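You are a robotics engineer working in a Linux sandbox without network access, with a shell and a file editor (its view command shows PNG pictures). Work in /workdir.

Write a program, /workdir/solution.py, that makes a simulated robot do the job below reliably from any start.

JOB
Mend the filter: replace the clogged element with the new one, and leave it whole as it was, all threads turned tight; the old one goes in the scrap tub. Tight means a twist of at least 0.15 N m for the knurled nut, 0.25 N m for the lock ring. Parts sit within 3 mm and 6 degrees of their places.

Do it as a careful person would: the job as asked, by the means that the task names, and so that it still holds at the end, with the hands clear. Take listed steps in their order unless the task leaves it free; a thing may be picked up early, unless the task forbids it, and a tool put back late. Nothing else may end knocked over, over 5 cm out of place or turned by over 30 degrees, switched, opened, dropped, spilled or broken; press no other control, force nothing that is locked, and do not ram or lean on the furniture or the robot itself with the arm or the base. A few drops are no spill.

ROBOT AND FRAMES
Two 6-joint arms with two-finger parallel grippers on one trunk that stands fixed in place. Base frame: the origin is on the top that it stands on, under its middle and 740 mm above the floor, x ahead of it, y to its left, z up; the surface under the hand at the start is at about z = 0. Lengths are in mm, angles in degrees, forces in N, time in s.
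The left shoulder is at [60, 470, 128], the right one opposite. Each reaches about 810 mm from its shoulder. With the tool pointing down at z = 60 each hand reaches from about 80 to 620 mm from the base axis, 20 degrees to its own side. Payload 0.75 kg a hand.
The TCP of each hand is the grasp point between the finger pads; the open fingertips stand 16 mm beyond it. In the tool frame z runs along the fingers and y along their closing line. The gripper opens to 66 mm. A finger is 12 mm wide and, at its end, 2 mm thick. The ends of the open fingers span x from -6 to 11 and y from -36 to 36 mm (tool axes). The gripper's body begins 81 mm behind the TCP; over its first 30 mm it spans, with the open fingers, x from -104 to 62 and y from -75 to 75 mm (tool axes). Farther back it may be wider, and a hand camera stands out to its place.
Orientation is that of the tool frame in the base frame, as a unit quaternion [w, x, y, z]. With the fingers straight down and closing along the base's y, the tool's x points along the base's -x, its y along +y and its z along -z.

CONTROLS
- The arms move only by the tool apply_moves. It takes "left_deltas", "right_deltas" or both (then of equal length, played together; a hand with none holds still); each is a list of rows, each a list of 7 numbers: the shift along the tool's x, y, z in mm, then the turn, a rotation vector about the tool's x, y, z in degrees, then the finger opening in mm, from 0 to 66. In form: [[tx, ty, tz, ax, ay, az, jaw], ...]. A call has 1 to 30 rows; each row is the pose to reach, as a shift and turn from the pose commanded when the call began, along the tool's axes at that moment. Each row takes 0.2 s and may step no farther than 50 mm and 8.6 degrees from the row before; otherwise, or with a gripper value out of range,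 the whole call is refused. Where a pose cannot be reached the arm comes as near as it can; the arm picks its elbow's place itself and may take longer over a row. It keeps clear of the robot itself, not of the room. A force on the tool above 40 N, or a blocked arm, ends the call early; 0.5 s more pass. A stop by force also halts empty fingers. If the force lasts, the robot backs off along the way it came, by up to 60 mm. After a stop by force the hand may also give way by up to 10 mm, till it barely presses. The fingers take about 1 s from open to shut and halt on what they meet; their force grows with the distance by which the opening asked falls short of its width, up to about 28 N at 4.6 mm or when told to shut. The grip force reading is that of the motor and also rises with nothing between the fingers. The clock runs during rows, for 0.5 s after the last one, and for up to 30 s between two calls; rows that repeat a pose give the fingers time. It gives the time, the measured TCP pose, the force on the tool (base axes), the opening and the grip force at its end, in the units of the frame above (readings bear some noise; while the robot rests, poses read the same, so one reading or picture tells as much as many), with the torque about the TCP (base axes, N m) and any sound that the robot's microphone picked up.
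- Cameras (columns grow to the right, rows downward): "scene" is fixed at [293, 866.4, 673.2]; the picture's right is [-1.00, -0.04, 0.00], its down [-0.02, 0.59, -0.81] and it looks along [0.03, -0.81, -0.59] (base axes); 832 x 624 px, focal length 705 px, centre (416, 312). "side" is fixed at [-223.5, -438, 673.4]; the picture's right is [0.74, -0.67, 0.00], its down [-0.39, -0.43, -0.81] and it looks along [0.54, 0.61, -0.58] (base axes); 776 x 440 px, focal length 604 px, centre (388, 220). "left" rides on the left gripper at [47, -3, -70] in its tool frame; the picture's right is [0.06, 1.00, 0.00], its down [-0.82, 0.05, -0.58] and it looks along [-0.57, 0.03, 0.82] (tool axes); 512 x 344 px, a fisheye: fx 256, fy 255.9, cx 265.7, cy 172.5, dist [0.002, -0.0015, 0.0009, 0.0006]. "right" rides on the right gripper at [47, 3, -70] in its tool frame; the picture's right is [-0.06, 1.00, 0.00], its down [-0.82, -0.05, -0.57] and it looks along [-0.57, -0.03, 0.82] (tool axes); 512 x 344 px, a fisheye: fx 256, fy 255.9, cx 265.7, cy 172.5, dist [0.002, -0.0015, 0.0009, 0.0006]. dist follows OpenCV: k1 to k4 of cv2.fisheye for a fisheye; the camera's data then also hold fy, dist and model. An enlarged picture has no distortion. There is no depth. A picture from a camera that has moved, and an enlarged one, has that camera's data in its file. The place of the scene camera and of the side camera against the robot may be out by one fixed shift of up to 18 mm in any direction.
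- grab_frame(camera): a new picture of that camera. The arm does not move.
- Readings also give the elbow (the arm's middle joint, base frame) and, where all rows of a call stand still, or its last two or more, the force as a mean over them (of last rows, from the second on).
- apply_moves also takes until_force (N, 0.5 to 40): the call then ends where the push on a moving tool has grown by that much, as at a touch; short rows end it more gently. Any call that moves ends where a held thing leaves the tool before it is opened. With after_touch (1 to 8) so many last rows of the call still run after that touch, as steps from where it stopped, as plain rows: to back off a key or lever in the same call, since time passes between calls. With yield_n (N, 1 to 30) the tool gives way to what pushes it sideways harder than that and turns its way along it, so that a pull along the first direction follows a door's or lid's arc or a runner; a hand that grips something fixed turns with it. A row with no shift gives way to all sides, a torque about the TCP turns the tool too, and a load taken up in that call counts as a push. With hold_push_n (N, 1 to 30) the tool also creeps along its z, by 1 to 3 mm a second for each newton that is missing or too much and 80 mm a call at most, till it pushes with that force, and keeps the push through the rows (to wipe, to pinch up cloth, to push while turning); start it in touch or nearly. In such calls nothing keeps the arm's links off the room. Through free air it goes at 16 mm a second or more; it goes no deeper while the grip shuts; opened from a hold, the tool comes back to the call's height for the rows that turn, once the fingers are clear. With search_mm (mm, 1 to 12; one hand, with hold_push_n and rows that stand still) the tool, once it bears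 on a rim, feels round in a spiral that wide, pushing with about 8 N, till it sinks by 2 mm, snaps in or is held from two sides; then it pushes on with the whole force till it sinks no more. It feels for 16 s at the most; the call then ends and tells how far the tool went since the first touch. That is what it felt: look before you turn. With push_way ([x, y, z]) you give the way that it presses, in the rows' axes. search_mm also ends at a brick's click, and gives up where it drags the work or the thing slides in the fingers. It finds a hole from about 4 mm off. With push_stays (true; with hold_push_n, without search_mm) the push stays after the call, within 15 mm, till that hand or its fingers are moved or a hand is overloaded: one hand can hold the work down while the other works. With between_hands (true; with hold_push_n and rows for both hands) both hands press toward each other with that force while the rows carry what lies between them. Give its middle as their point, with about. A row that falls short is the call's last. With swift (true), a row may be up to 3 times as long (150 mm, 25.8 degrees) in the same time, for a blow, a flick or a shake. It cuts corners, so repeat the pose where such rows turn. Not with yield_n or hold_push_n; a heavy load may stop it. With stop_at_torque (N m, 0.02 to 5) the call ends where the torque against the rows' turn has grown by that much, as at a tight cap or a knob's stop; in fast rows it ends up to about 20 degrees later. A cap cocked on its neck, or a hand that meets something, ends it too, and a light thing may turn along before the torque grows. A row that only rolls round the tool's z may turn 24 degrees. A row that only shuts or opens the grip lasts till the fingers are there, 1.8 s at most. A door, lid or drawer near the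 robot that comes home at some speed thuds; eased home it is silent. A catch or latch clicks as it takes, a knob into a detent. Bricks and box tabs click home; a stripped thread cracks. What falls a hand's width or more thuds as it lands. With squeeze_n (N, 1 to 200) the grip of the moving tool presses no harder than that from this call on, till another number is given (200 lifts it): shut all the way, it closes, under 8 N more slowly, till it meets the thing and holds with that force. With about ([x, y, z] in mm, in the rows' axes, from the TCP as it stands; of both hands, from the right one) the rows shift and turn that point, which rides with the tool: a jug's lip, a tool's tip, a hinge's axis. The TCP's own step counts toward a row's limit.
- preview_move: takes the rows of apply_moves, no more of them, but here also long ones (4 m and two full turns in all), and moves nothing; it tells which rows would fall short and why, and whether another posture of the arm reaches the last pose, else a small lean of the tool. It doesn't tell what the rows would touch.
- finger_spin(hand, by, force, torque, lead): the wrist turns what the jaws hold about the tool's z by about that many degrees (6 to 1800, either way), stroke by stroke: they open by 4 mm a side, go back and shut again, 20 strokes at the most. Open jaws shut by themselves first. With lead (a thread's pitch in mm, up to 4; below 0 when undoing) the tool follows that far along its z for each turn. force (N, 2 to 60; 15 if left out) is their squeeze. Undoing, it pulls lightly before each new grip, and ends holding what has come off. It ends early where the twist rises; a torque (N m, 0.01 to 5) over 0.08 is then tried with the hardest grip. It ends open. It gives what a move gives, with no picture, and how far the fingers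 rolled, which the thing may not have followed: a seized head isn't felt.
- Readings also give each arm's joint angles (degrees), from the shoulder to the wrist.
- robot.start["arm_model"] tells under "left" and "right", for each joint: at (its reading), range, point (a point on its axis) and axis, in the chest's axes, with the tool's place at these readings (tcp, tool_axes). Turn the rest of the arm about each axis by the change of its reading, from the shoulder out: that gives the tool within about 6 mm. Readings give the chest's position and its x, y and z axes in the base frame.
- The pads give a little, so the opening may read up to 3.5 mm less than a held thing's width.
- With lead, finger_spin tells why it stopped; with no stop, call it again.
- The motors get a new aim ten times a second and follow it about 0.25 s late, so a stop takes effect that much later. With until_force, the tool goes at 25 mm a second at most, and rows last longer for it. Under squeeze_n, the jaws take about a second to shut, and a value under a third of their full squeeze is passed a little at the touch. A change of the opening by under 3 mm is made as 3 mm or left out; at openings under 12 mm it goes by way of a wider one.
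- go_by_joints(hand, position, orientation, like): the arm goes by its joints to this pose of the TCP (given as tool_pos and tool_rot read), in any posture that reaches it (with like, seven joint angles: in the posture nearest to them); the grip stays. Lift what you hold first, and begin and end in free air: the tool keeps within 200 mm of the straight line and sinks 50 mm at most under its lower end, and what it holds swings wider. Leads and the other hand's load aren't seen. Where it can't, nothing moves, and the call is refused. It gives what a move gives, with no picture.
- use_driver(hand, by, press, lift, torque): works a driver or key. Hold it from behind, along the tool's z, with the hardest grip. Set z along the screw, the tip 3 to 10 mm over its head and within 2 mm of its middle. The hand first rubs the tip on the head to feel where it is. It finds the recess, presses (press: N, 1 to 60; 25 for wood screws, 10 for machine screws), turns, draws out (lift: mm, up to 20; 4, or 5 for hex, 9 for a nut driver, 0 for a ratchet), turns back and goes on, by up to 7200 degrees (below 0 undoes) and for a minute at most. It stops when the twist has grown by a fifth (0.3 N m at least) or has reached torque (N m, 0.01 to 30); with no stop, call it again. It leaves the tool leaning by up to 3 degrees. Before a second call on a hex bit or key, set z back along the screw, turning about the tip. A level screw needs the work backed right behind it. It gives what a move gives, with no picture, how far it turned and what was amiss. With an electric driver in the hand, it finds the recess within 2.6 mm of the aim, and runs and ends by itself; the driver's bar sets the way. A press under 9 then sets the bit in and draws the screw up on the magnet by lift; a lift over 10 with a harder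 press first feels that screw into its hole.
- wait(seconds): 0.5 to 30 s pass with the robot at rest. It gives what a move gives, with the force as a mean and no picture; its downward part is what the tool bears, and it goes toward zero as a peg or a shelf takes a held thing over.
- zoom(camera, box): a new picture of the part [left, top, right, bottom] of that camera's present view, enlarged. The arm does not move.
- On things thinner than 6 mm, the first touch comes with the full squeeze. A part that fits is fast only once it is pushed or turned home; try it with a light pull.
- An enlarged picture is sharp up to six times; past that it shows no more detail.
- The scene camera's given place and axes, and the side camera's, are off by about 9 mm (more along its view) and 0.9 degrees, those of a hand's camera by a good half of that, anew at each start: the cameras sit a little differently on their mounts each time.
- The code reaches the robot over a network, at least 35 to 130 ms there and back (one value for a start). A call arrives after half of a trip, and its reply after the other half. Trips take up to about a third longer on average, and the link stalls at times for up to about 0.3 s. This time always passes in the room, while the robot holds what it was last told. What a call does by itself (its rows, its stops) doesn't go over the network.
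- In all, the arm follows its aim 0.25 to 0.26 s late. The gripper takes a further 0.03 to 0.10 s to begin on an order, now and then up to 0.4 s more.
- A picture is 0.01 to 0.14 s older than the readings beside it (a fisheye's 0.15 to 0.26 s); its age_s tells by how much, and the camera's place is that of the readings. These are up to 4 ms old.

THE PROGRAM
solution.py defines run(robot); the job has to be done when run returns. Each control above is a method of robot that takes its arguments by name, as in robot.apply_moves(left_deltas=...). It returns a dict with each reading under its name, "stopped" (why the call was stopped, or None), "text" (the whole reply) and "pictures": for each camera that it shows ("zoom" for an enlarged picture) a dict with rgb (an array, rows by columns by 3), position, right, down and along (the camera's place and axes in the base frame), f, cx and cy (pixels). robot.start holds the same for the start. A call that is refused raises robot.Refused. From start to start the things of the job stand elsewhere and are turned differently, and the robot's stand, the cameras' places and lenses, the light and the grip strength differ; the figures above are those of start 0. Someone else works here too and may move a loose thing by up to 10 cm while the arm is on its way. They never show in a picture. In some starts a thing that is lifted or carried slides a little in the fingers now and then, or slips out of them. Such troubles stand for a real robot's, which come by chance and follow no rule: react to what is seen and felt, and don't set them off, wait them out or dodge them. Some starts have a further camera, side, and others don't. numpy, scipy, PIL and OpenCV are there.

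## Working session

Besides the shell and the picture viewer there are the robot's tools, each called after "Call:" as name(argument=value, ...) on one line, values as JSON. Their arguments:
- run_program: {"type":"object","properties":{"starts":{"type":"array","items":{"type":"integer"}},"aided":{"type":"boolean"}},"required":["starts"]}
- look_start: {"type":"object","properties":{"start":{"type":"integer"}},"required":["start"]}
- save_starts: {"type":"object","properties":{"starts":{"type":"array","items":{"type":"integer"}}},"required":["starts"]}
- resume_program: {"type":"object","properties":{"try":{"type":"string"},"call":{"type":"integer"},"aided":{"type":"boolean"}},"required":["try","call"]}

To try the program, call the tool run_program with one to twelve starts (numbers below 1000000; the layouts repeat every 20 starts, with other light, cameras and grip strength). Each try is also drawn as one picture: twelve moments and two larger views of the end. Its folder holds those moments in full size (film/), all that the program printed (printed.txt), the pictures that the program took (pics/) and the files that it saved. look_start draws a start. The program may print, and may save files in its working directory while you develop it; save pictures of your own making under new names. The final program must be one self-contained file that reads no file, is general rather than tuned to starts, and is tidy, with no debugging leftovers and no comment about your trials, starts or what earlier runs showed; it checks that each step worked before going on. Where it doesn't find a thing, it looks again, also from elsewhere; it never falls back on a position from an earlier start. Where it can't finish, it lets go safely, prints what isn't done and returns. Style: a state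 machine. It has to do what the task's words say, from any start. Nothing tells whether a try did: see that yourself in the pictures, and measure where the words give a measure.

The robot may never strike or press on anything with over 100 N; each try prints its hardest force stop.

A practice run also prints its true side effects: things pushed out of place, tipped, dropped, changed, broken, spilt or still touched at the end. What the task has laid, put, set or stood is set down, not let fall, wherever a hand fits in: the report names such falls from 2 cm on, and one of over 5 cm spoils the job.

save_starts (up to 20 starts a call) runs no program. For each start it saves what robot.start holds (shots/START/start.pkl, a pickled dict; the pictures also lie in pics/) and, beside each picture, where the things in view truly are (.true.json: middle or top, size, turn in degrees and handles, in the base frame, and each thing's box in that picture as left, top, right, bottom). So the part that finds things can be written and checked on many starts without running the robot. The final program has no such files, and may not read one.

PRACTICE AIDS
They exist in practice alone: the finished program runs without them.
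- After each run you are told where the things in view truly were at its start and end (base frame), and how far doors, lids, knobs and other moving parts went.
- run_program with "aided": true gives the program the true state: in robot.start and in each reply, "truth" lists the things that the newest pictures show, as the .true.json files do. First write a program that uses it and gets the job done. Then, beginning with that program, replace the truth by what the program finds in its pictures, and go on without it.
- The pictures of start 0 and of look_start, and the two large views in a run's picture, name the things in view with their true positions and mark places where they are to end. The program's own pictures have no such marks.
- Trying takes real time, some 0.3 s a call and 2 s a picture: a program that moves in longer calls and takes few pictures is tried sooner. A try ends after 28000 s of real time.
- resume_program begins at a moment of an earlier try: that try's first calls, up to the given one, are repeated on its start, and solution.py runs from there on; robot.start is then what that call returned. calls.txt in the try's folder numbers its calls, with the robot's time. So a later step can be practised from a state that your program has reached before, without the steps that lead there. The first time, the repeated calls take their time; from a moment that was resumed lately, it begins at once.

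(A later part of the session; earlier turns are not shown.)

```bash
cd /workdir && cat src/b_vision.py
```

```text
# ---------------------------------------------------------------- pictures

# Colours as tests on log red/green (u), log blue/green (v) and log brightness (w), each against the table's.
COLOURS = {
    'table': lambda u, v, w: (np.hypot(u, v) < 0.13) & (w > -0.8),
    'black': lambda u, v, w: w < -0.75,
    'blue': lambda u, v, w: (v > 0.25) & (u < 0.15),
    'orange': lambda u, v, w: (u > 0.6) & (v < -0.1),
}


class Camera:
    """Projection of one picture."""

    def __init__(self, picture):
        self.f = picture['f']
        self.centre = np.array([picture['cx'], picture['cy']]) - 0.5
        self.size = np.array(picture['rgb'].shape[1::-1])
        self.fisheye = picture.get('model') == 'fisheye'
        self.p = np.array(picture['position'], float)
        self.R = nearest_rotation(np.array([picture['right'], picture['down'], picture['along']]).T)

    def project(self, points):
        d = (points - self.p) @ self.R
        if self.fisheye:
            r = np.hypot(d[..., :1], d[..., 1:2]) + 1e-9
            return self.centre + self.f * d[..., :2] / r * np.arctan2(r, d[..., 2:])
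        return self.centre + self.f * d[..., :2] / np.maximum(d[..., 2:], 1)

    def ray(self, pixels):
        """Directions through pixels of a picture without distortion."""
        xy = (np.asarray(pixels, float) - self.centre) / self.f
        return unit(np.concatenate([xy, np.ones_like(xy[..., :1])], axis=-1) @ self.R.T)

    def shows(self, pixels, margin=0):
        return ((pixels >= margin) & (pixels <= self.size - 1 - margin)).all(-1)


class View(Camera):
    """A picture with its colours classed."""

    def __init__(self, picture):
        super().__init__(picture)
        self.image = picture['rgb'].astype(np.float32)
        log = np.log(cv2.GaussianBlur(self.image, (0, 0), 0.8) + 8)
        tones = np.dstack([log[..., 0] - log[..., 1], log[..., 2] - log[..., 1], log[..., 1]])
        green = (tones[..., 0] < -0.12) & (np.abs(tones[..., 1] + 0.15) < 0.25) & (tones[..., 2] > 3.7)
        self.tones = tones - (np.median(tones[green], axis=0) if green.sum() > 50 else [-0.3, -0.2, 4.7])
        self.masks = {}

    def mask(self, name):
        """Pixels of a colour: 'blue', 'not blue' or 'blue or table'."""
        if name not in self.masks:
            if name.startswith('not '):
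                self.masks[name] = 1 - self.mask(name[4:])
            else:
                tests = [COLOURS[c](*np.moveaxis(self.tones, 2, 0)) for c in name.split(' or ')]
                self.masks[name] = np.any(tests, axis=0).astype(np.float32)
        return self.masks[name]

    @staticmethod
    def sample(image, pixels):
        xy = pixels.reshape(-1, 2).astype(np.float32)
        rows = np.resize(xy, (len(xy) // 1000 + 1, 1000, 2))
        values = cv2.remap(image, rows, None, cv2.INTER_LINEAR, borderMode=cv2.BORDER_CONSTANT)
        return values.reshape(-1, *image.shape[2:])[:len(xy)].reshape(*pixels.shape[:-1], *image.shape[2:])

    def colour_at(self, name, points):
        return self.sample(self.mask(name), self.project(points))

    def edges(self, pixels, normals, inside, outside, reach):
        """Shifts along the normals to the edge between two colours, and where there is one."""
        steps = np.arange(-reach - 6, reach + 6.01, 0.5)
        lines = pixels[:, None] + normals[:, None] * steps[:, None]
        k = np.arange(12, len(steps) - 12)
        a, b = (np.cumsum(self.sample(self.mask(c), lines), 1) for c in (inside, outside))
        fits = np.minimum(a[:, k - 3] - a[:, k - 9], b[:, k + 9] - b[:, k + 3]) > 3.6
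        rgb = self.sample(self.image, lines)
        contrast = np.linalg.norm(rgb[:, k + 2] - rgb[:, k - 2], axis=2)
        best = k[np.argmax(fits * (contrast + 20) * (1 - 0.3 * np.abs(steps[k]) / reach), 1)]
        profile = rgb[np.arange(len(best))[:, None], best[:, None] + np.arange(-7, 8)]
        inner = profile[:, :4].mean(1, keepdims=True)
        jump = profile[:, -4:].mean(1, keepdims=True) - inner
        share = ((profile[:, 3:12] - inner) * jump).sum(2) / ((jump ** 2).sum(2) + 1e-6)
        shifts = steps[best] + (4.5 - np.clip(share, 0, 1).sum(1)) / 2
        return shifts, fits.any(1) & self.shows(pixels + normals * shifts[:, None], 6)


# ---------------------------------------------------------------- outlines

class Edge:
    """Points along an outline, with tangents, outward directions and the colours on its two sides."""

    def __init__(self, points, tangents, outward, inside, outside):
        self.points = points
        self.tangents, self.outward = (np.broadcast_to(v, points.shape) for v in (tangents, outward))
        self.inside, self.outside = inside, outside

    def where(self, keep):
        return Edge(self.points[keep], self.tangents[keep], self.outward[keep], self.inside, self.outside)


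def line(a, b, outward, count, inside, outside):
    a, b = np.array(a, float), np.array(b, float)
    points = a + (b - a) * (np.arange(count)[:, None] + 0.5) / count
    return Edge(points, unit(b - a), np.array(outward, float), inside, outside)


def around(count):
    angles = np.arange(count) * 2 * np.pi / count
    return np.c_[np.cos(angles), np.sin(angles), np.zeros(count)]


def circle(radius, z, inside, outside, count=72):
    out = around(count)
    return Edge(radius * out + z * UP, np.cross(UP, out), out, inside, outside)


def facing_eye(edge, eye):
    return ((eye - edge.points) * edge.outward).sum(1) > 0


def cylinder(eye, radius, foot, top, inside, outside):
    """Silhouette of a cylinder about the z axis, seen from eye: its top rim, its foot's rim and its two sides."""
    upper, lower = circle(radius, top, inside, outside), circle(radius, foot, inside, outside)
    edges = [upper.where(facing_eye(upper, eye) != (eye[2] > top)), lower.where(facing_eye(lower, eye) != (eye[2] < foot))]
    if flat(eye) > 1.1 * radius:
        for side in (1, -1):
            out = along(heading(eye) + side * np.degrees(np.arccos(radius / flat(eye))))
            count = int(np.clip((top - foot) / 2, 3, 24))
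            edges.append(line(at(radius * out, foot), at(radius * out, top), out, count, inside, outside))
    return edges


def plate_outline(eye):
    """Silhouette of the filter's base plate and of its two tabs."""
    edges = []

    def face(a, b, out, height, count):
        z = 0 if (eye[:2] - a) @ out > 0 else height
        edge = line(at(a, z), at(b, z), at(out, 0), count, 'blue', 'table')
        sight = np.abs(edge.points[:, None] + unit(eye - edge.points)[:, None] * np.arange(5, 200, 5)[:, None])
        hidden = (sight < [48, 32, 33]).all(2) | (sight < [32, 32, 53]).all(2) | (sight < [24, 24, 170]).all(2)
        edges.append(edge.where(~hidden.any(1)))

    (x, y, z), (tab_x, tab_y, tab_z) = PLATE, TAB
    for s in (1, -1):
        face([s * x, 3 - y], [s * x, y - 3], [s, 0], z, 30)
        face([2 - tab_x, s * tab_y], [tab_x - 2, s * tab_y], [0, s], tab_z, 8)
        for r in (1, -1):
            face([r * (tab_x + 3), s * y], [r * (x - 3), s * y], [0, s], z, 12)
            face([r * tab_x, s * (y + 3)], [r * tab_x, s * (tab_y - 2)], [r, 0], tab_z, 6)
    return edges


def filter_outline(eye):
    """The base plate and the lid of the guard."""
    rim, hole = circle(25.9, 167.35, 'orange', 'not orange', 90), circle(10.85, 167.35, 'not orange', 'orange', 40)
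    return plate_outline(eye) + [rim.where(~facing_eye(rim, eye)), hole.where(facing_eye(hole, eye))]


def finger_outline(gap):
    """Silhouette of the two fingertips, in the tool frame."""
    edges = []
    for side in (1, -1):
        y = side * gap / 2
        edges += [line([7.2, y, 16], [-1, y, 16], [0, -side, 0], 12, 'black', 'table'),
                  line([8.5, y + side * 0.1, 15], [13.1, y + side * 2, 0.3], [1, 0, 0], 12, 'black', 'table'),
                  line([-2.1, y, 15], [-6, y, -8], [0, -side, 0], 16, 'black', 'table')]
    return edges


class Fit:
    """Pose of an outline fitted to a view. Shifts count along the frame's axes, turns about its pivot."""

    def __init__(self, view, outline, p, R, sigma, reaches=(12, 6, 4), frame=np.eye(3), pivot=0.):
        self.view, self.frame, self.start = view, frame, (np.array(p, float), R)
        self.pivot = pivot * R[:, 2]
        self.x = np.zeros(6)
        for reach in reaches:
            points, pixels, normals = self.measure(outline, reach)
            noise = max(0.5, reach / 6)
            self.x, self.information = solve(
                lambda x: ((self.pixels(points, x) - pixels) * normals).sum(1) / noise, self.x, sigma, soft=1, rounds=3)
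        self.misses = np.abs(((self.pixels(points, self.x) - pixels) * normals).sum(1))
        self.count = int((self.misses < 1.5).sum())
        self.share = self.count / max(self.tried, 1)
        self.p, self.R = self.pose(self.x)

    def pose(self, x):
        p, R = self.start
        Q = turn(self.frame @ x[3:])
        return p + self.frame @ x[:3] + self.pivot - Q @ self.pivot, Q @ R

    def pixels(self, points, x):
        p, R = self.pose(x)
        return self.view.project(p + points @ R.T)

    def measure(self, outline, reach):
        p, R = self.pose(self.x)
        found, self.tried = [(np.zeros((0, 3)), np.zeros((0, 2)), np.zeros((0, 2)))], 0
        for edge in outline(R.T @ (self.view.p - p)):
            edge = edge.where(self.view.shows(self.pixels(edge.points, self.x), 6))
            if not len(edge.points):
                continue
            pixels = self.pixels(edge.points, self.x)
            normals = unit(self.pixels(edge.points + 0.1 * edge.tangents, self.x) - pixels)[:, ::-1] * [1, -1]
            outward = self.pixels(edge.points + 0.1 * edge.outward, self.x) - pixels
            normals *= np.sign((normals * outward).sum(1))[:, None]
            shifts, seen = self.view.edges(pixels, normals, edge.inside, edge.outside, reach)
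            found.append((edge.points[seen], (pixels + normals * shifts[:, None])[seen], normals[seen]))
            self.tried += len(pixels)
        return map(np.concatenate, zip(*found))
```

```bash
cd /workdir && cat src/c_arm.py
```

```text
# ---------------------------------------------------------------- arms

class Setback(Exception):
    """A step did not work."""


class Arm:
    """One arm with its camera. Poses are true ones: the readings, corrected by what the camera has measured."""

    SAG = np.array([0, .15, .14, .8, .1, 0])               # degrees a joint gives per N m
    STICK = np.array([.35, .17, .3, .2, .36, .35])         # degrees a joint lags by its friction
    STICK_UNDER_LOAD = np.array([0, .074, .07, 0, 0, 0])   # and more per N m
    SPREAD = np.array([3, 1.5, 1.5, 4, 2, 4, 3, 3, 6, .7, .7, .7, 30, 30, 5])

    def __init__(self, robot, side):
        self.robot, self.side = robot, side
        self.chain = Chain(robot.start['arm_model'][side], robot.start['chest position'])
        self.offset, self.bias = np.zeros(6), np.zeros(6)
        self.take(robot.start)
        self.lens = Camera(robot.start['pictures'][side])
        self.given_mount = self.mount = self.R.T @ (self.lens.p - self.p), self.R.T @ self.lens.R
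        self.jaw = OPEN
        self.sightings, self.errors, self.landmark = [], np.zeros(15), None
        self.accept()

    # -- readings

    def take(self, reply):
        def reading(name):
            return reply[f'{self.side}_{name}']

        rough = np.array(reading('joint angles'))[self.chain.live]
        fine = self.chain.joints(np.array(reading('tool_pos')), from_quat(reading('tool_rot')), rough)
        self.q = rough if fine is None else fine
        self.gap, self.moment = reading('finger_gap'), np.array(reading('moment'))
        self.reply = reply
        return reply

    @property
    def p(self):
        return self.chain.pose(self.q + self.offset)[0]

    @property
    def R(self):
        return self.chain.pose(self.q + self.offset)[1]

    @property
    def goal(self):
        return self.chain.pose(self.aim + self.offset)

    def command(self, q):
        """The pose to ask for, so that the joints come to read q."""
        return self.chain.pose(q - self.SAG * self.chain.weight(q) + self.bias)

    def accept(self):
        """Takes the present posture as the aim, after a call that has ended somewhere of its own."""
        self.aim, self.asked, self.exact = self.q, self.command(self.q), False

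    def resync(self):
        """In free air, makes the robot's commanded pose known again."""
        if not self.exact:
            like = np.zeros(7)
            like[self.chain.live] = self.aim
            self.asked = p, R = self.command(self.aim)
            self.take(self.robot.go_by_joints(hand=self.side, position=p.tolist(), orientation=to_quat(R), like=like.tolist()))
            self.exact = True

    # -- motion

    def posture(self, p, R, near=None, margin=4):
        """Joint readings for a true pose, or None if it is out of reach."""
        if near is None:
            reach = heading(p - self.chain.shoulder) - heading(self.chain.tcp - self.chain.shoulder)
            near = np.array([self.chain.home[0] + wrap(reach) * self.chain.axes[0][2], 15, 55, 0, 90, 0])
            spin = turn_of(R @ self.chain.pose(near)[1].T)
            near[5] = spin @ self.chain.frames(near)[3][5]
        q = self.chain.joints(p, R, near + self.offset)
        if q is None:
            return None
        q = wrap(q - self.offset)
        return q if ((q > self.chain.range[:, 0] + margin) & (q < self.chain.range[:, 1] - margin)).all() else None

    def friction(self):
        return self.STICK + self.STICK_UNDER_LOAD * np.abs(self.chain.weight(self.aim))

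    def play(self, postures, **options):
        """Runs through the postures, one row each or more, and tells whether it got to their end."""
        poses = [self.asked]
        for q in postures:
            (p0, R0), (p, R) = poses[-1], self.command(q)
            spin = turn_of(R0.T @ R)
            count = int(max(np.linalg.norm(p - p0) / 48, np.linalg.norm(spin) / 8.4)) + 1
            poses += [(p0 + (p - p0) * k / count, R0 @ turn(spin * k / count)) for k in range(1, count + 1)]
        for first in range(1, len(poses), 30):
            (p0, R0), part = self.asked, poses[first:first + 30]
            rows = [[*map(float, R0.T @ (p - p0)), *map(float, turn_of(R0.T @ R)), float(self.jaw)] for p, R in part]
            stopped = self.take(self.robot.apply_moves(**{f'{self.side}_deltas': rows}, **options))['stopped']
            self.asked = part[-1]
            (p, R), (p1, R1) = self.asked, self.command(self.q)
            if stopped or np.linalg.norm(p - p1) > 35 or np.linalg.norm(turn_of(R.T @ R1)) > 9:
                self.accept()
                return False
        return True

    def follow(self, poses, **options):
        """Moves through true poses; each joint is led by as much as its friction holds it back."""
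        postures, q, lead, friction = [], self.aim, np.zeros(6), self.friction()
        for p, R in poses:
            before, q = q, self.posture(p, R, q, margin=1)
            if q is None:
                raise Setback(f'the {self.side} arm cannot reach {np.round(p)}')
            lead = np.clip(lead + (q - before) / 0.1, -1, 1)
            postures.append(q + lead * friction)
        self.aim = q
        return self.play(postures + [postures[-1], q], **options)

    def move(self, p, R=None, step=25., **options):
        """Moves in a straight line, by about step mm a row."""
        p0, R0 = self.goal
        end = self.posture(p, R0 if R is None else R)
        if end is None:
            raise Setback(f'the {self.side} arm cannot reach {np.round(p)}')
        count = int(max(np.linalg.norm(p - p0) / step, np.abs(end - self.aim).max() / 6)) + 1
        shares = np.arange(1, count + 1) / count
        if step > 10 and count > 2:
            shares = np.arange(1, count + 3) / (count + 2)
            shares -= 0.1 * np.sin(2 * np.pi * shares)
        poses = [(p0 + (p - p0) * s, self.chain.pose(self.aim + (end - self.aim) * s + self.offset)[1]) for s in shares]
        return self.follow(poses, **options)

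    def roll(self, angle, step=23., **options):
        """Rolls the wrist; with the fingers down, an angle above 0 turns anticlockwise as seen from above."""
        count = int(abs(angle) / step) + 1
        rows = [[0., 0., 0., 0., 0., float(-angle * min(k / count, 1)), float(self.jaw)] for k in range(1, count + 2)]
        if self.take(self.robot.apply_moves(**{f'{self.side}_deltas': rows}, **options))['stopped']:
            self.accept()
            return False
        self.asked = self.asked[0], self.asked[1] @ turn([0, 0, -angle])
        self.aim = self.aim - np.eye(6)[5] * angle * np.sign(self.chain.axes[5] @ self.chain.tool[:, 2])
        return True

    def settle(self, across=0.6, height=1.0, point=np.zeros(3)):
        """In free air, nudges the joints through their friction till a point of the tool is at its goal."""
        for _ in range(14):
            (p, R, origins, axes), (goal_p, goal_R) = self.chain.frames(self.q + self.offset), self.goal
            miss, error = goal_p + goal_R @ point - p - R @ point, self.aim - self.q
            if flat(miss) < across and abs(miss[2]) < height and np.abs(error[3:]).max() < 0.6:
                return True
            J = np.radians(np.cross(axes, p + R @ point - origins)).T
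            error[3:] *= np.abs(error[3:]) > 0.4
            error[:3] = np.linalg.solve(J[:, :3].T @ J[:, :3] + np.eye(3), J[:, :3].T @ (miss - J[:, 3:] @ error[3:]))
            error *= np.abs(error) > 0.04
            self.bias = np.clip(self.bias + 0.25 * error, -2, 2)
            self.play([self.aim + np.sign(error) * 1.2 * self.friction() + error, self.aim])
        return False

    def set_jaw(self, gap, **options):
        """Opens or shuts the fingers and waits till they rest."""
        self.jaw = gap
        for _ in range(4):
            before = self.gap
            self.play([self.aim] * 3, **options)
            if abs(self.gap - before) < 0.3 or abs(self.gap - gap) < 0.5:
                break

    # -- camera

    def camera_pose(self):
        return self.p + self.R @ self.mount[0], self.R @ self.mount[1]

    def look(self, points=None, margin=15):
        """An enlarged picture of the points, or the whole view."""
        self.take(self.robot.wait(seconds=0.5))
        self.lens.p, self.lens.R = self.camera_pose()
        if points is None:
            view = View(self.robot.grab_frame(camera=self.side)['pictures'][self.side])
        else:
            pixels = self.lens.project(points)
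            low = np.clip(pixels.min(0) - margin, 0, self.lens.size - 60)
            high = np.clip(pixels.max(0) + margin, low + 60, self.lens.size)
            view = View(self.robot.zoom(camera=self.side, box=[*map(float, low), *map(float, high)])['pictures']['zoom'])
        view.p, view.R = self.camera_pose()
        return view

    def note(self, fit, fingers=False):
        """Adds a sighting of the filter or of the fingers, and fits the arm's and the camera's errors to all of them."""
        view, slack = fit.view, [.15] * 3 + [1] * 3 if fingers else [.5] * 3 + [.12] * 3
        weight = np.linalg.inv(np.linalg.cholesky(2 * np.linalg.inv(fit.information) + np.diag(slack) ** 2))
        pivot = np.linalg.norm(fit.pivot)
        self.sightings.append((self.q, view.R.T @ (fit.p + pivot * fit.R[:, 2] - view.p), view.R.T @ fit.R, pivot, weight, fingers))

        def mount(x):
            return self.given_mount[0] + x[6:9], turn(x[9:12]) @ self.given_mount[1]

        def residual(x):
            rows, (mount_p, mount_R) = [], mount(x)
            for q, seen_p, seen_R, height, w, of_fingers in self.sightings:
                p, R = self.chain.pose(q + x[:6])
                origin, axes = (p, R) if of_fingers else self.filter_pose(x)
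                rows.append(w @ np.r_[p + R @ (mount_p + mount_R @ seen_p) - origin - height * axes[:, 2],
                                      turn_of(R @ mount_R @ seen_R @ axes.T)])
            return np.concatenate(rows)

        self.errors = solve(residual, self.errors, self.SPREAD, soft=3 if len(self.sightings) > 3 else None)[0]
        self.offset, self.mount = self.errors[:6], mount(self.errors)

    def filter_pose(self, errors=None):
        x = self.errors if errors is None else errors
        return at(self.landmark[:2] + x[12:14], 0), turn([0, 0, self.landmark[2] + x[14]])
```

```bash
cd /workdir && cat dev/px.py dev/e9.py dev/e10.py dev/off.py dev/mk.sh
```

```text
# ---- dev helpers
import pickle, time, sys
np.set_printoptions(precision=2, suppress=True, linewidth=200)
LOG = []; T0 = time.time()
FILE = open('log.txt', 'w')
def say(*a):
    print(f'{time.time() - T0:4.0f}', *a, file=FILE, flush=True)
def truth(r, name):
    for t in r.get('truth') or []:
        if t['name'] == name and 'centre' in t: return t
def tshow(robot, *names, cam='scene'):
    r = robot.grab_frame(camera=cam)
    for n in names:
        t = truth(r, n); say('    truth', n, t and (t['centre'], 'yaw', t['yaw'], 'tilt', t['tilt'], t['foot_top_z']))
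    return r
def show(a, tag=''):
    r = a.reply; p, R = a.goal
    extra = {k: v for k, v in r.items() if k in ('sound', 'fingers rolled', 'strokes') }
    say(f"{tag:14s} t={r['time']:.0f} p={a.p} dp={a.p-p} dR={turn_of(a.R@R.T)} q6={a.q[5]:.1f} F={np.array(r[a.side+'_ft_force'])} M={a.moment} gap={a.gap} gf={r[a.side+'_finger_force']} {r['stopped'] or ''} {extra or ''}")
def keep(tag, view, arm):
    LOG.append(dict(tag=tag, rgb=view.image.astype(np.uint8), f=view.f, centre=view.centre, p=view.p, R=view.R, fisheye=view.fisheye, tp=arm.p, tR=arm.R, gap=arm.gap, filter=arm.filter_pose() if arm.landmark is not None else None))
    cv2.imwrite(f'v{len(LOG):03d}_{tag.replace(" ","_")}.png', view.image[..., ::-1].astype(np.uint8))
    return view
def save(): pickle.dump(LOG, open('views.pkl', 'wb'))
def box_points(p, R, half, z0, z1):
    return p + np.array([[x * half[0], y * half[1], z] for x in (1, -1) for y in (1, -1) for z in (z0, z1)]) @ R.T
def sight(L, tag, outline=None, wide=False):
    p, R = L.filter_pose()
    pts = np.vstack([box_points(p, R, (55, 60), 0, 0), box_points(p, R, (11, 83), 0, 0), box_points(p, R, (22, 22), 170, 170)])
    v = keep(tag, L.look(pts, 40 if wide else 15), L)
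    f = Fit(v, outline or filter_outline, p, R, [20, 20, 20, 4, 4, 4] if wide else [3, 3, 3, .6, .6, .6], (60, 60, 40, 25, 12, 6, 4) if wide else (20, 10, 6, 4), pivot=150)
    say('sight', tag, f.count, round(f.share, 2), np.median(f.misses).round(2), f.x)
    if f.count > 40: L.note(f)
    return f
def fingers(L):
    v = keep('fingers', L.look(L.p + np.array([[14, 42, 0], [14, -42, 0], [8, 0, 25], [-8, 40, -8], [-8, -40, -8]]) @ L.R.T), L)
    f = Fit(v, lambda eye: finger_outline(L.gap), L.p, L.R, [4, 4, 7, .3, .3, .3], (50, 25, 12, 6, 4))
    say('fingers', f.count, round(f.share, 2), np.median(f.misses).round(2), L.R.T @ f.x[:3], f.x[3:])
    L.note(f, True)
def calibrate(robot):
    L, Rt = Arm(robot, 'left'), Arm(robot, 'right')
    L.resync(); Rt.resync()
    F = np.array(truth(robot.start, 'lock ring')['centre']); L.landmark = np.array([F[0], F[1], 0])
    Rt.move(np.array([250, -400, 330.]), facing(0))
    yaw0 = heading(F - L.chain.shoulder)
    L.move(at(F, 250), facing(yaw0, 8)); sight(L, 'first', wide=True)
    L.move(at(F, 240), facing(yaw0, 4, 100)); sight(L, 'second', wide=True)
    L.move(at(F, 240), facing(yaw0, 4, -100)); sight(L, 'third', wide=True)
    L.move(np.array([260, 330, 240.]), facing(-35)); fingers(L)
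    L.move(at(F - 110 * along(yaw0), 230), facing(yaw0)); sight(L, 'oblique', wide=False)
    L.move(at(F - 75 * along(yaw0), 100), facing(yaw0, 45)); sight(L, 'tilted', plate_outline)
    L.move(at(F - 110 * along(yaw0), 230), facing(yaw0))
    L.move(at(F, 230), facing(yaw0)); sight(L, 'work')
    say('errors', L.errors)
    return L, Rt, L.filter_pose()[0], yaw0

_settle = Arm.settle
def settle(self, *a, **k):
    t = self.reply['time']; e0 = self.p - self.goal[0]; ok = _settle(self, *a, **k)
    say('   settle', ok, f"{self.reply['time'] - t:.0f}s", e0, self.p - self.goal[0], 'bias', self.bias); return ok
Arm.settle = settle
def guard_off(robot, L, F, yaw):
    R = facing(yaw, 12); X = -R @ [3, 0, 6]
    L.move(at(F, 200) + X, R); L.move(at(F, 152) + X, R, step=6); L.settle(1, 2)
    L.set_jaw(0, squeeze_n=25); show(L, 'grip')
    L.move(at(F, 262) + X, R, step=8); show(L, 'lifted')
    P = np.array([330, 400, 0.]); R = facing(-15, 12); X = -R @ [3, 0, 6]
    L.move(at(P, 262) + X, R); L.move(at(P, 85) + X); L.move(at(P, 75) + X, step=2); show(L, 'down')
    L.set_jaw(66); L.move(at(P, 230))
def ring_pose(F, yaw, z=65.5, back=0):
    R = facing(yaw, 45)
    return at(F - back * along(yaw), z) - R @ [3, 0, 7], R
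def arc(L, F, a, b, z0=65.5, z1=65.5, back=0, step=6, **kw):
    n = int(abs(b - a) / step) + 1
    return L.follow([ring_pose(F, a + (b - a) * k / n, z0 + (z1 - z0) * k / n, back) for k in range(1, n + 1)], **kw)

_take = Arm.take
def take(self, reply):
    odd = [l for l in reply['text'].split('\n') if not l.startswith(('left_', 'right_', 'time', 'chest', 'left joints allow', 'right joints allow'))]
    if odd and reply.get('time'): say('   NOTE', ' | '.join(odd)[:500])
    return _take(self, reply)
Arm.take = take
_play = Arm.play
def play(self, *a, **k):
    ok = _play(self, *a, **k)
    if not ok:
        show(self, 'PLAY FAILED')
        if STRICT[0]: save(); raise SystemExit
    return ok
Arm.play = play
STRICT = [True]

class Proxy:
    def __init__(s, robot, start=None, n=0):
        s._r, s.start, s.n, s.Refused = robot, start or robot.start, n, robot.Refused
    def __getattr__(s, name):
        def f(*a, **k):
            s.n += 1
            return getattr(s._r, name)(*a, **k)
        return f
STATE = ('offset', 'bias', 'mount', 'jaw', 'sightings', 'errors', 'landmark', 'aim', 'asked', 'exact', 'q', 'gap', 'moment', 'reply')
def checkpoint(robot, name, L, Rt, **extra):
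    L.take(robot.wait(seconds=0.5))
    pickle.dump(dict(start=robot.start, n=robot.n, arms=[{k: getattr(a, k) for k in STATE} for a in (L, Rt)], extra=extra), open(f'{name}.pkl', 'wb'))
    say('CHECKPOINT', name, 'call', robot.n); save()
def restore(robot, path):
    d = pickle.load(open(path, 'rb')); robot = Proxy(robot, d['start'], d['n'])
    arms = Arm(robot, 'left'), Arm(robot, 'right')
    for a, s in zip(arms, d['arms']): a.__dict__.update(s)
    L = arms[0]; F = L.filter_pose()[0]
    return robot, *arms, F, heading(F - L.chain.shoulder), d['extra']
def ring_off(robot, L, F, yaw):
    a, b = yaw + 20, yaw + 115
    L.move(at(F - 110 * along(a), 220), facing(a, 10))
    L.move(*ring_pose(F, a, 100, 70)); L.move(*ring_pose(F, a, back=25))
    z = 65.5
    for k in range(16):
        L.move(*ring_pose(F, a, z), step=8); L.settle(1.5, 1.5)
        L.set_jaw(0, squeeze_n=25)
        arc(L, F, a, b, z, z + 0.5, step=8); z += 0.53
        say('stroke', k, L.reply['time'])
        if k >= 10:
            z0 = L.p[2]; L.move(*ring_pose(F, b, z + 8), step=4); rise = L.p[2] - z0; say('rise', k, rise); tshow(robot, 'lock ring', cam='left')
            L.move(*ring_pose(F, b, z), step=4)
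            if rise > 3: break
        L.set_jaw(66)
        L.move(*ring_pose(F, b, z, 25), step=12)
        arc(L, F, b, a, z, z, 25, step=8)
    L.set_jaw(66); L.move(*ring_pose(F, b, z, 25), step=12); arc(L, F, b, a, z, z, 25, step=8); L.move(*ring_pose(F, a, 100, 70)); L.move(at(F - 100 * along(a), 220), facing(a, 10))
def fmove(L, P, z, R, off=(3, 0, 0), **kw):
    return L.move(at(P, z) - R @ np.array(off, float), R, **kw)
def run(robot):
    robot = Proxy(robot)
    L, Rt, F, yaw = calibrate(robot)
    guard_off(robot, L, F, yaw)
    ring_off(robot, L, F, yaw)
    checkpoint(robot, 'ringfree', L, Rt)
    R = facing(yaw, 12); O = (3, 0, 6)
    fmove(L, F, 220, R, O); fmove(L, F, 195, R, O); fmove(L, F, 146, R, O, step=6); L.settle(1, 2)
    L.set_jaw(0, squeeze_n=15); show(L, 'grip bowl')
    for z in (150, 156, 165, 200, 258):
        fmove(L, F, z, R, O, step=5); show(L, f'z{z}'); tshow(robot, 'clear filter bowl', 'lock ring')
    keep('bowl held', L.look(), L)
    P = np.array([200, 370, 0.]); R = facing(-35, 12)
    fmove(L, P, 258, R, O); fmove(L, P, 110, R, O); keep('bowl low', L.look(), L)
    keep('bowl zoom', L.look(box_points(at(P, 0), np.eye(3), (30, 30), 10, 145)), L)
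    for z in (95, 88, 84, 82, 80, 78):
        fmove(L, P, z, R, O, step=3); show(L, f'z{z}'); tshow(robot, 'clear filter bowl', 'lock ring', cam='left')
    L.set_jaw(66); fmove(L, P, 170, R, O); keep('bowl parked', L.look(box_points(at(P, 0), np.eye(3), (30, 30), 0, 115)), L); tshow(robot, 'clear filter bowl', 'lock ring', cam='left')
    fmove(L, P, 220, R, O)
    R = facing(yaw); fmove(L, F, 220, R); fmove(L, F, 195, R)
    keep('stack', L.look(box_points(F, np.eye(3), (30, 30), 50, 152)), L)
    checkpoint(robot, 'bowloff', L, Rt)
    O = (1, 0, 0)
    fmove(L, F, 158, R, O, step=6); L.settle(); L.set_jaw(40); L.settle()
    keep('nut', L.look(box_points(F, np.eye(3), (25, 25), 120, 152)), L)
    for k in range(4):
        r = L.take(robot.finger_spin(hand='left', by=-360, force=15, lead=-1.0)); show(L, 'spin'); tshow(robot, 'knurled nut', 'baffle disc', cam='left')
        if r['stopped']: break
    keep('nut2', L.look(), L)
    save()
def run(robot):
    robot, L, Rt, F, yaw, _ = restore(robot, '/workdir/runs/016_start4/bowloff.pkl')
    O = (0, 0, 0); z = 157.5
    R = facing(yaw, 0, -150)
    fmove(L, F, 190, R, O); L.set_jaw(36); fmove(L, F, z, R, O, step=6); L.settle()
    keep('nut', L.look(box_points(F, np.eye(3), (25, 25), 120, 152)), L)
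    for k in range(14):
        L.set_jaw(0, squeeze_n=20); show(L, 'grip')
        if k == 0:
            for j in range(10): L.roll(1); show(L, f'  {j}')
            tshow(robot, 'knurled nut', cam='left')
            L.roll(290)
        else: L.roll(150); L.roll(150)
        show(L, f'stroke {k}'); t = truth(tshow(robot, 'knurled nut', cam='left'), 'knurled nut')
        z = t['centre'][2] + 12
        z0 = L.p[2]; R1 = L.goal[1]; fmove(L, F, z + 7, R1, O, step=4); rise = L.p[2] - z0; say('rise', rise)
        if rise > 3: break
        fmove(L, F, z, R1, O, step=4)
        L.set_jaw(36); L.roll(-150); L.roll(-150); show(L, 'back'); L.settle(1, 1)
    fmove(L, F, 190, R1, O, step=6); tshow(robot, 'knurled nut', cam='left')
    R = facing(yaw); fmove(L, F, 190, R, O)
    keep('nut held', L.look(box_points(F, np.eye(3), (25, 25), 120, 190)), L)
    spots = dict(nut=[300, 250], baffle=[240, 240], seal=[180, 230], old=[200, 150])
    def park(name, zt, O):
        P = np.array([*spots[name], 0.]); R = facing(heading(P - L.chain.shoulder))
        fmove(L, P, 190, R, O); fmove(L, P, zt + 12, R, O); keep(name + ' low', L.look(box_points(P, np.eye(3), (25, 25), 0, zt + 12)), L)
        fmove(L, P, zt - 2, R, O, step=2); show(L, 'down'); L.set_jaw(45); fmove(L, P, 80, R, O)
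        keep(name + ' parked', L.look(box_points(P, np.eye(3), (25, 25), 0, 30)), L); tshow(robot, 'knurled nut', 'baffle disc', 'end seal', 'clogged element', cam='left')
        fmove(L, P, 190, R, O)
    park('nut', 18.5, O)
    O = (3, 0, 0)
    for name, zt, foot, tn in (('baffle', 144.5, 127, 'baffle disc'), ('seal', 136, 118, 'end seal'), ('old', 112, 82, 'clogged element')):
        R = facing(yaw); fmove(L, F, 190, R, O); L.set_jaw(50)
        keep(name + ' stack', L.look(box_points(F, np.eye(3), (25, 25), 80, 152)), L)
        fmove(L, F, zt, R, O, step=6); L.settle(); L.set_jaw(0, squeeze_n=12); show(L, 'grip ' + name)
        fmove(L, F, zt + 10, R, O, step=3); show(L, 'up'); tshow(robot, tn, cam='left')
        fmove(L, F, zt + 160 - foot, R, O, step=6); show(L, 'up'); tshow(robot, tn, cam='left')
        keep(name + ' held', L.look(box_points(F, np.eye(3), (25, 25), 120, 200)), L)
        park(name, zt - foot, O)
    fmove(L, F, 190, facing(yaw), O); keep('bare', L.look(box_points(F, np.eye(3), (25, 25), 60, 152)), L)
    L.move(at(F - 110 * along(yaw), 190), facing(yaw)); L.move(at(F - 55 * along(yaw), 130), facing(yaw, 30)); keep('bare side', L.look(box_points(F, np.eye(3), (30, 30), 50, 155)), L)
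    L.move(at(F - 110 * along(yaw), 200), facing(yaw))
    checkpoint(robot, 'apart', L, Rt)
import pickle,glob,sys
import os
for f in sorted(glob.glob('/workdir/src/*.py'), key=lambda f: (not f.endswith('a_geom.py'), f)): exec(open(f).read())
np.set_printoptions(precision=2, suppress=True, linewidth=200)
def mkview(e):
    v=View(dict(rgb=e['rgb'],f=e['f'],cx=e['centre'][0]+.5,cy=e['centre'][1]+.5,position=e['p'],right=e['R'][:,0],down=e['R'][:,1],along=e['R'][:,2],model='fisheye' if e['fisheye'] else None))
    return v
def load(run): return pickle.load(open(glob.glob(f'/workdir/runs/{run}*/views.pkl')[0],'rb'))
def overlay(v,outline,p,R,k=2,reach=4):
    im=cv2.resize(v.image.astype(np.uint8)[...,::-1],None,fx=k,fy=k,interpolation=cv2.INTER_CUBIC).copy()
    for e in outline(R.T@(v.p-p)):
        for xy in v.project(p+e.points@R.T): cv2.circle(im,tuple(np.clip((xy+.5)*k,-1e4,1e4).astype(int).tolist()),1,(255,0,255),-1)
    f=Fit(v,outline,p,R,[1e-3]*6,(reach,)); _,pix,_=f.measure(outline,reach)
    for xy in pix: cv2.circle(im,tuple(((xy+.5)*k).astype(int).tolist()),1,(0,255,255),-1)
    return im
def tile(ims,cols,w=None,out='/tmp/m.png'):
    w=w or ims[0].shape[1]; ims=[cv2.resize(i,(w,int(i.shape[0]*w/i.shape[1])),interpolation=cv2.INTER_AREA) for i in ims]; h=max(i.shape[0] for i in ims)
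    W=np.zeros((h*((len(ims)+cols-1)//cols),w*min(cols,len(ims)),3),np.uint8)
    for k,i in enumerate(ims): W[k//cols*h:k//cols*h+i.shape[0],k%cols*w:k%cols*w+w]=i
    cv2.imwrite(out,W)
#!/bin/bash
cd /workdir; cat src/a_geom.py src/a0_const.py src/b_vision.py src/c_arm.py dev/px.py dev/$1.py > solution.py; python3 -m py_compile solution.py
```

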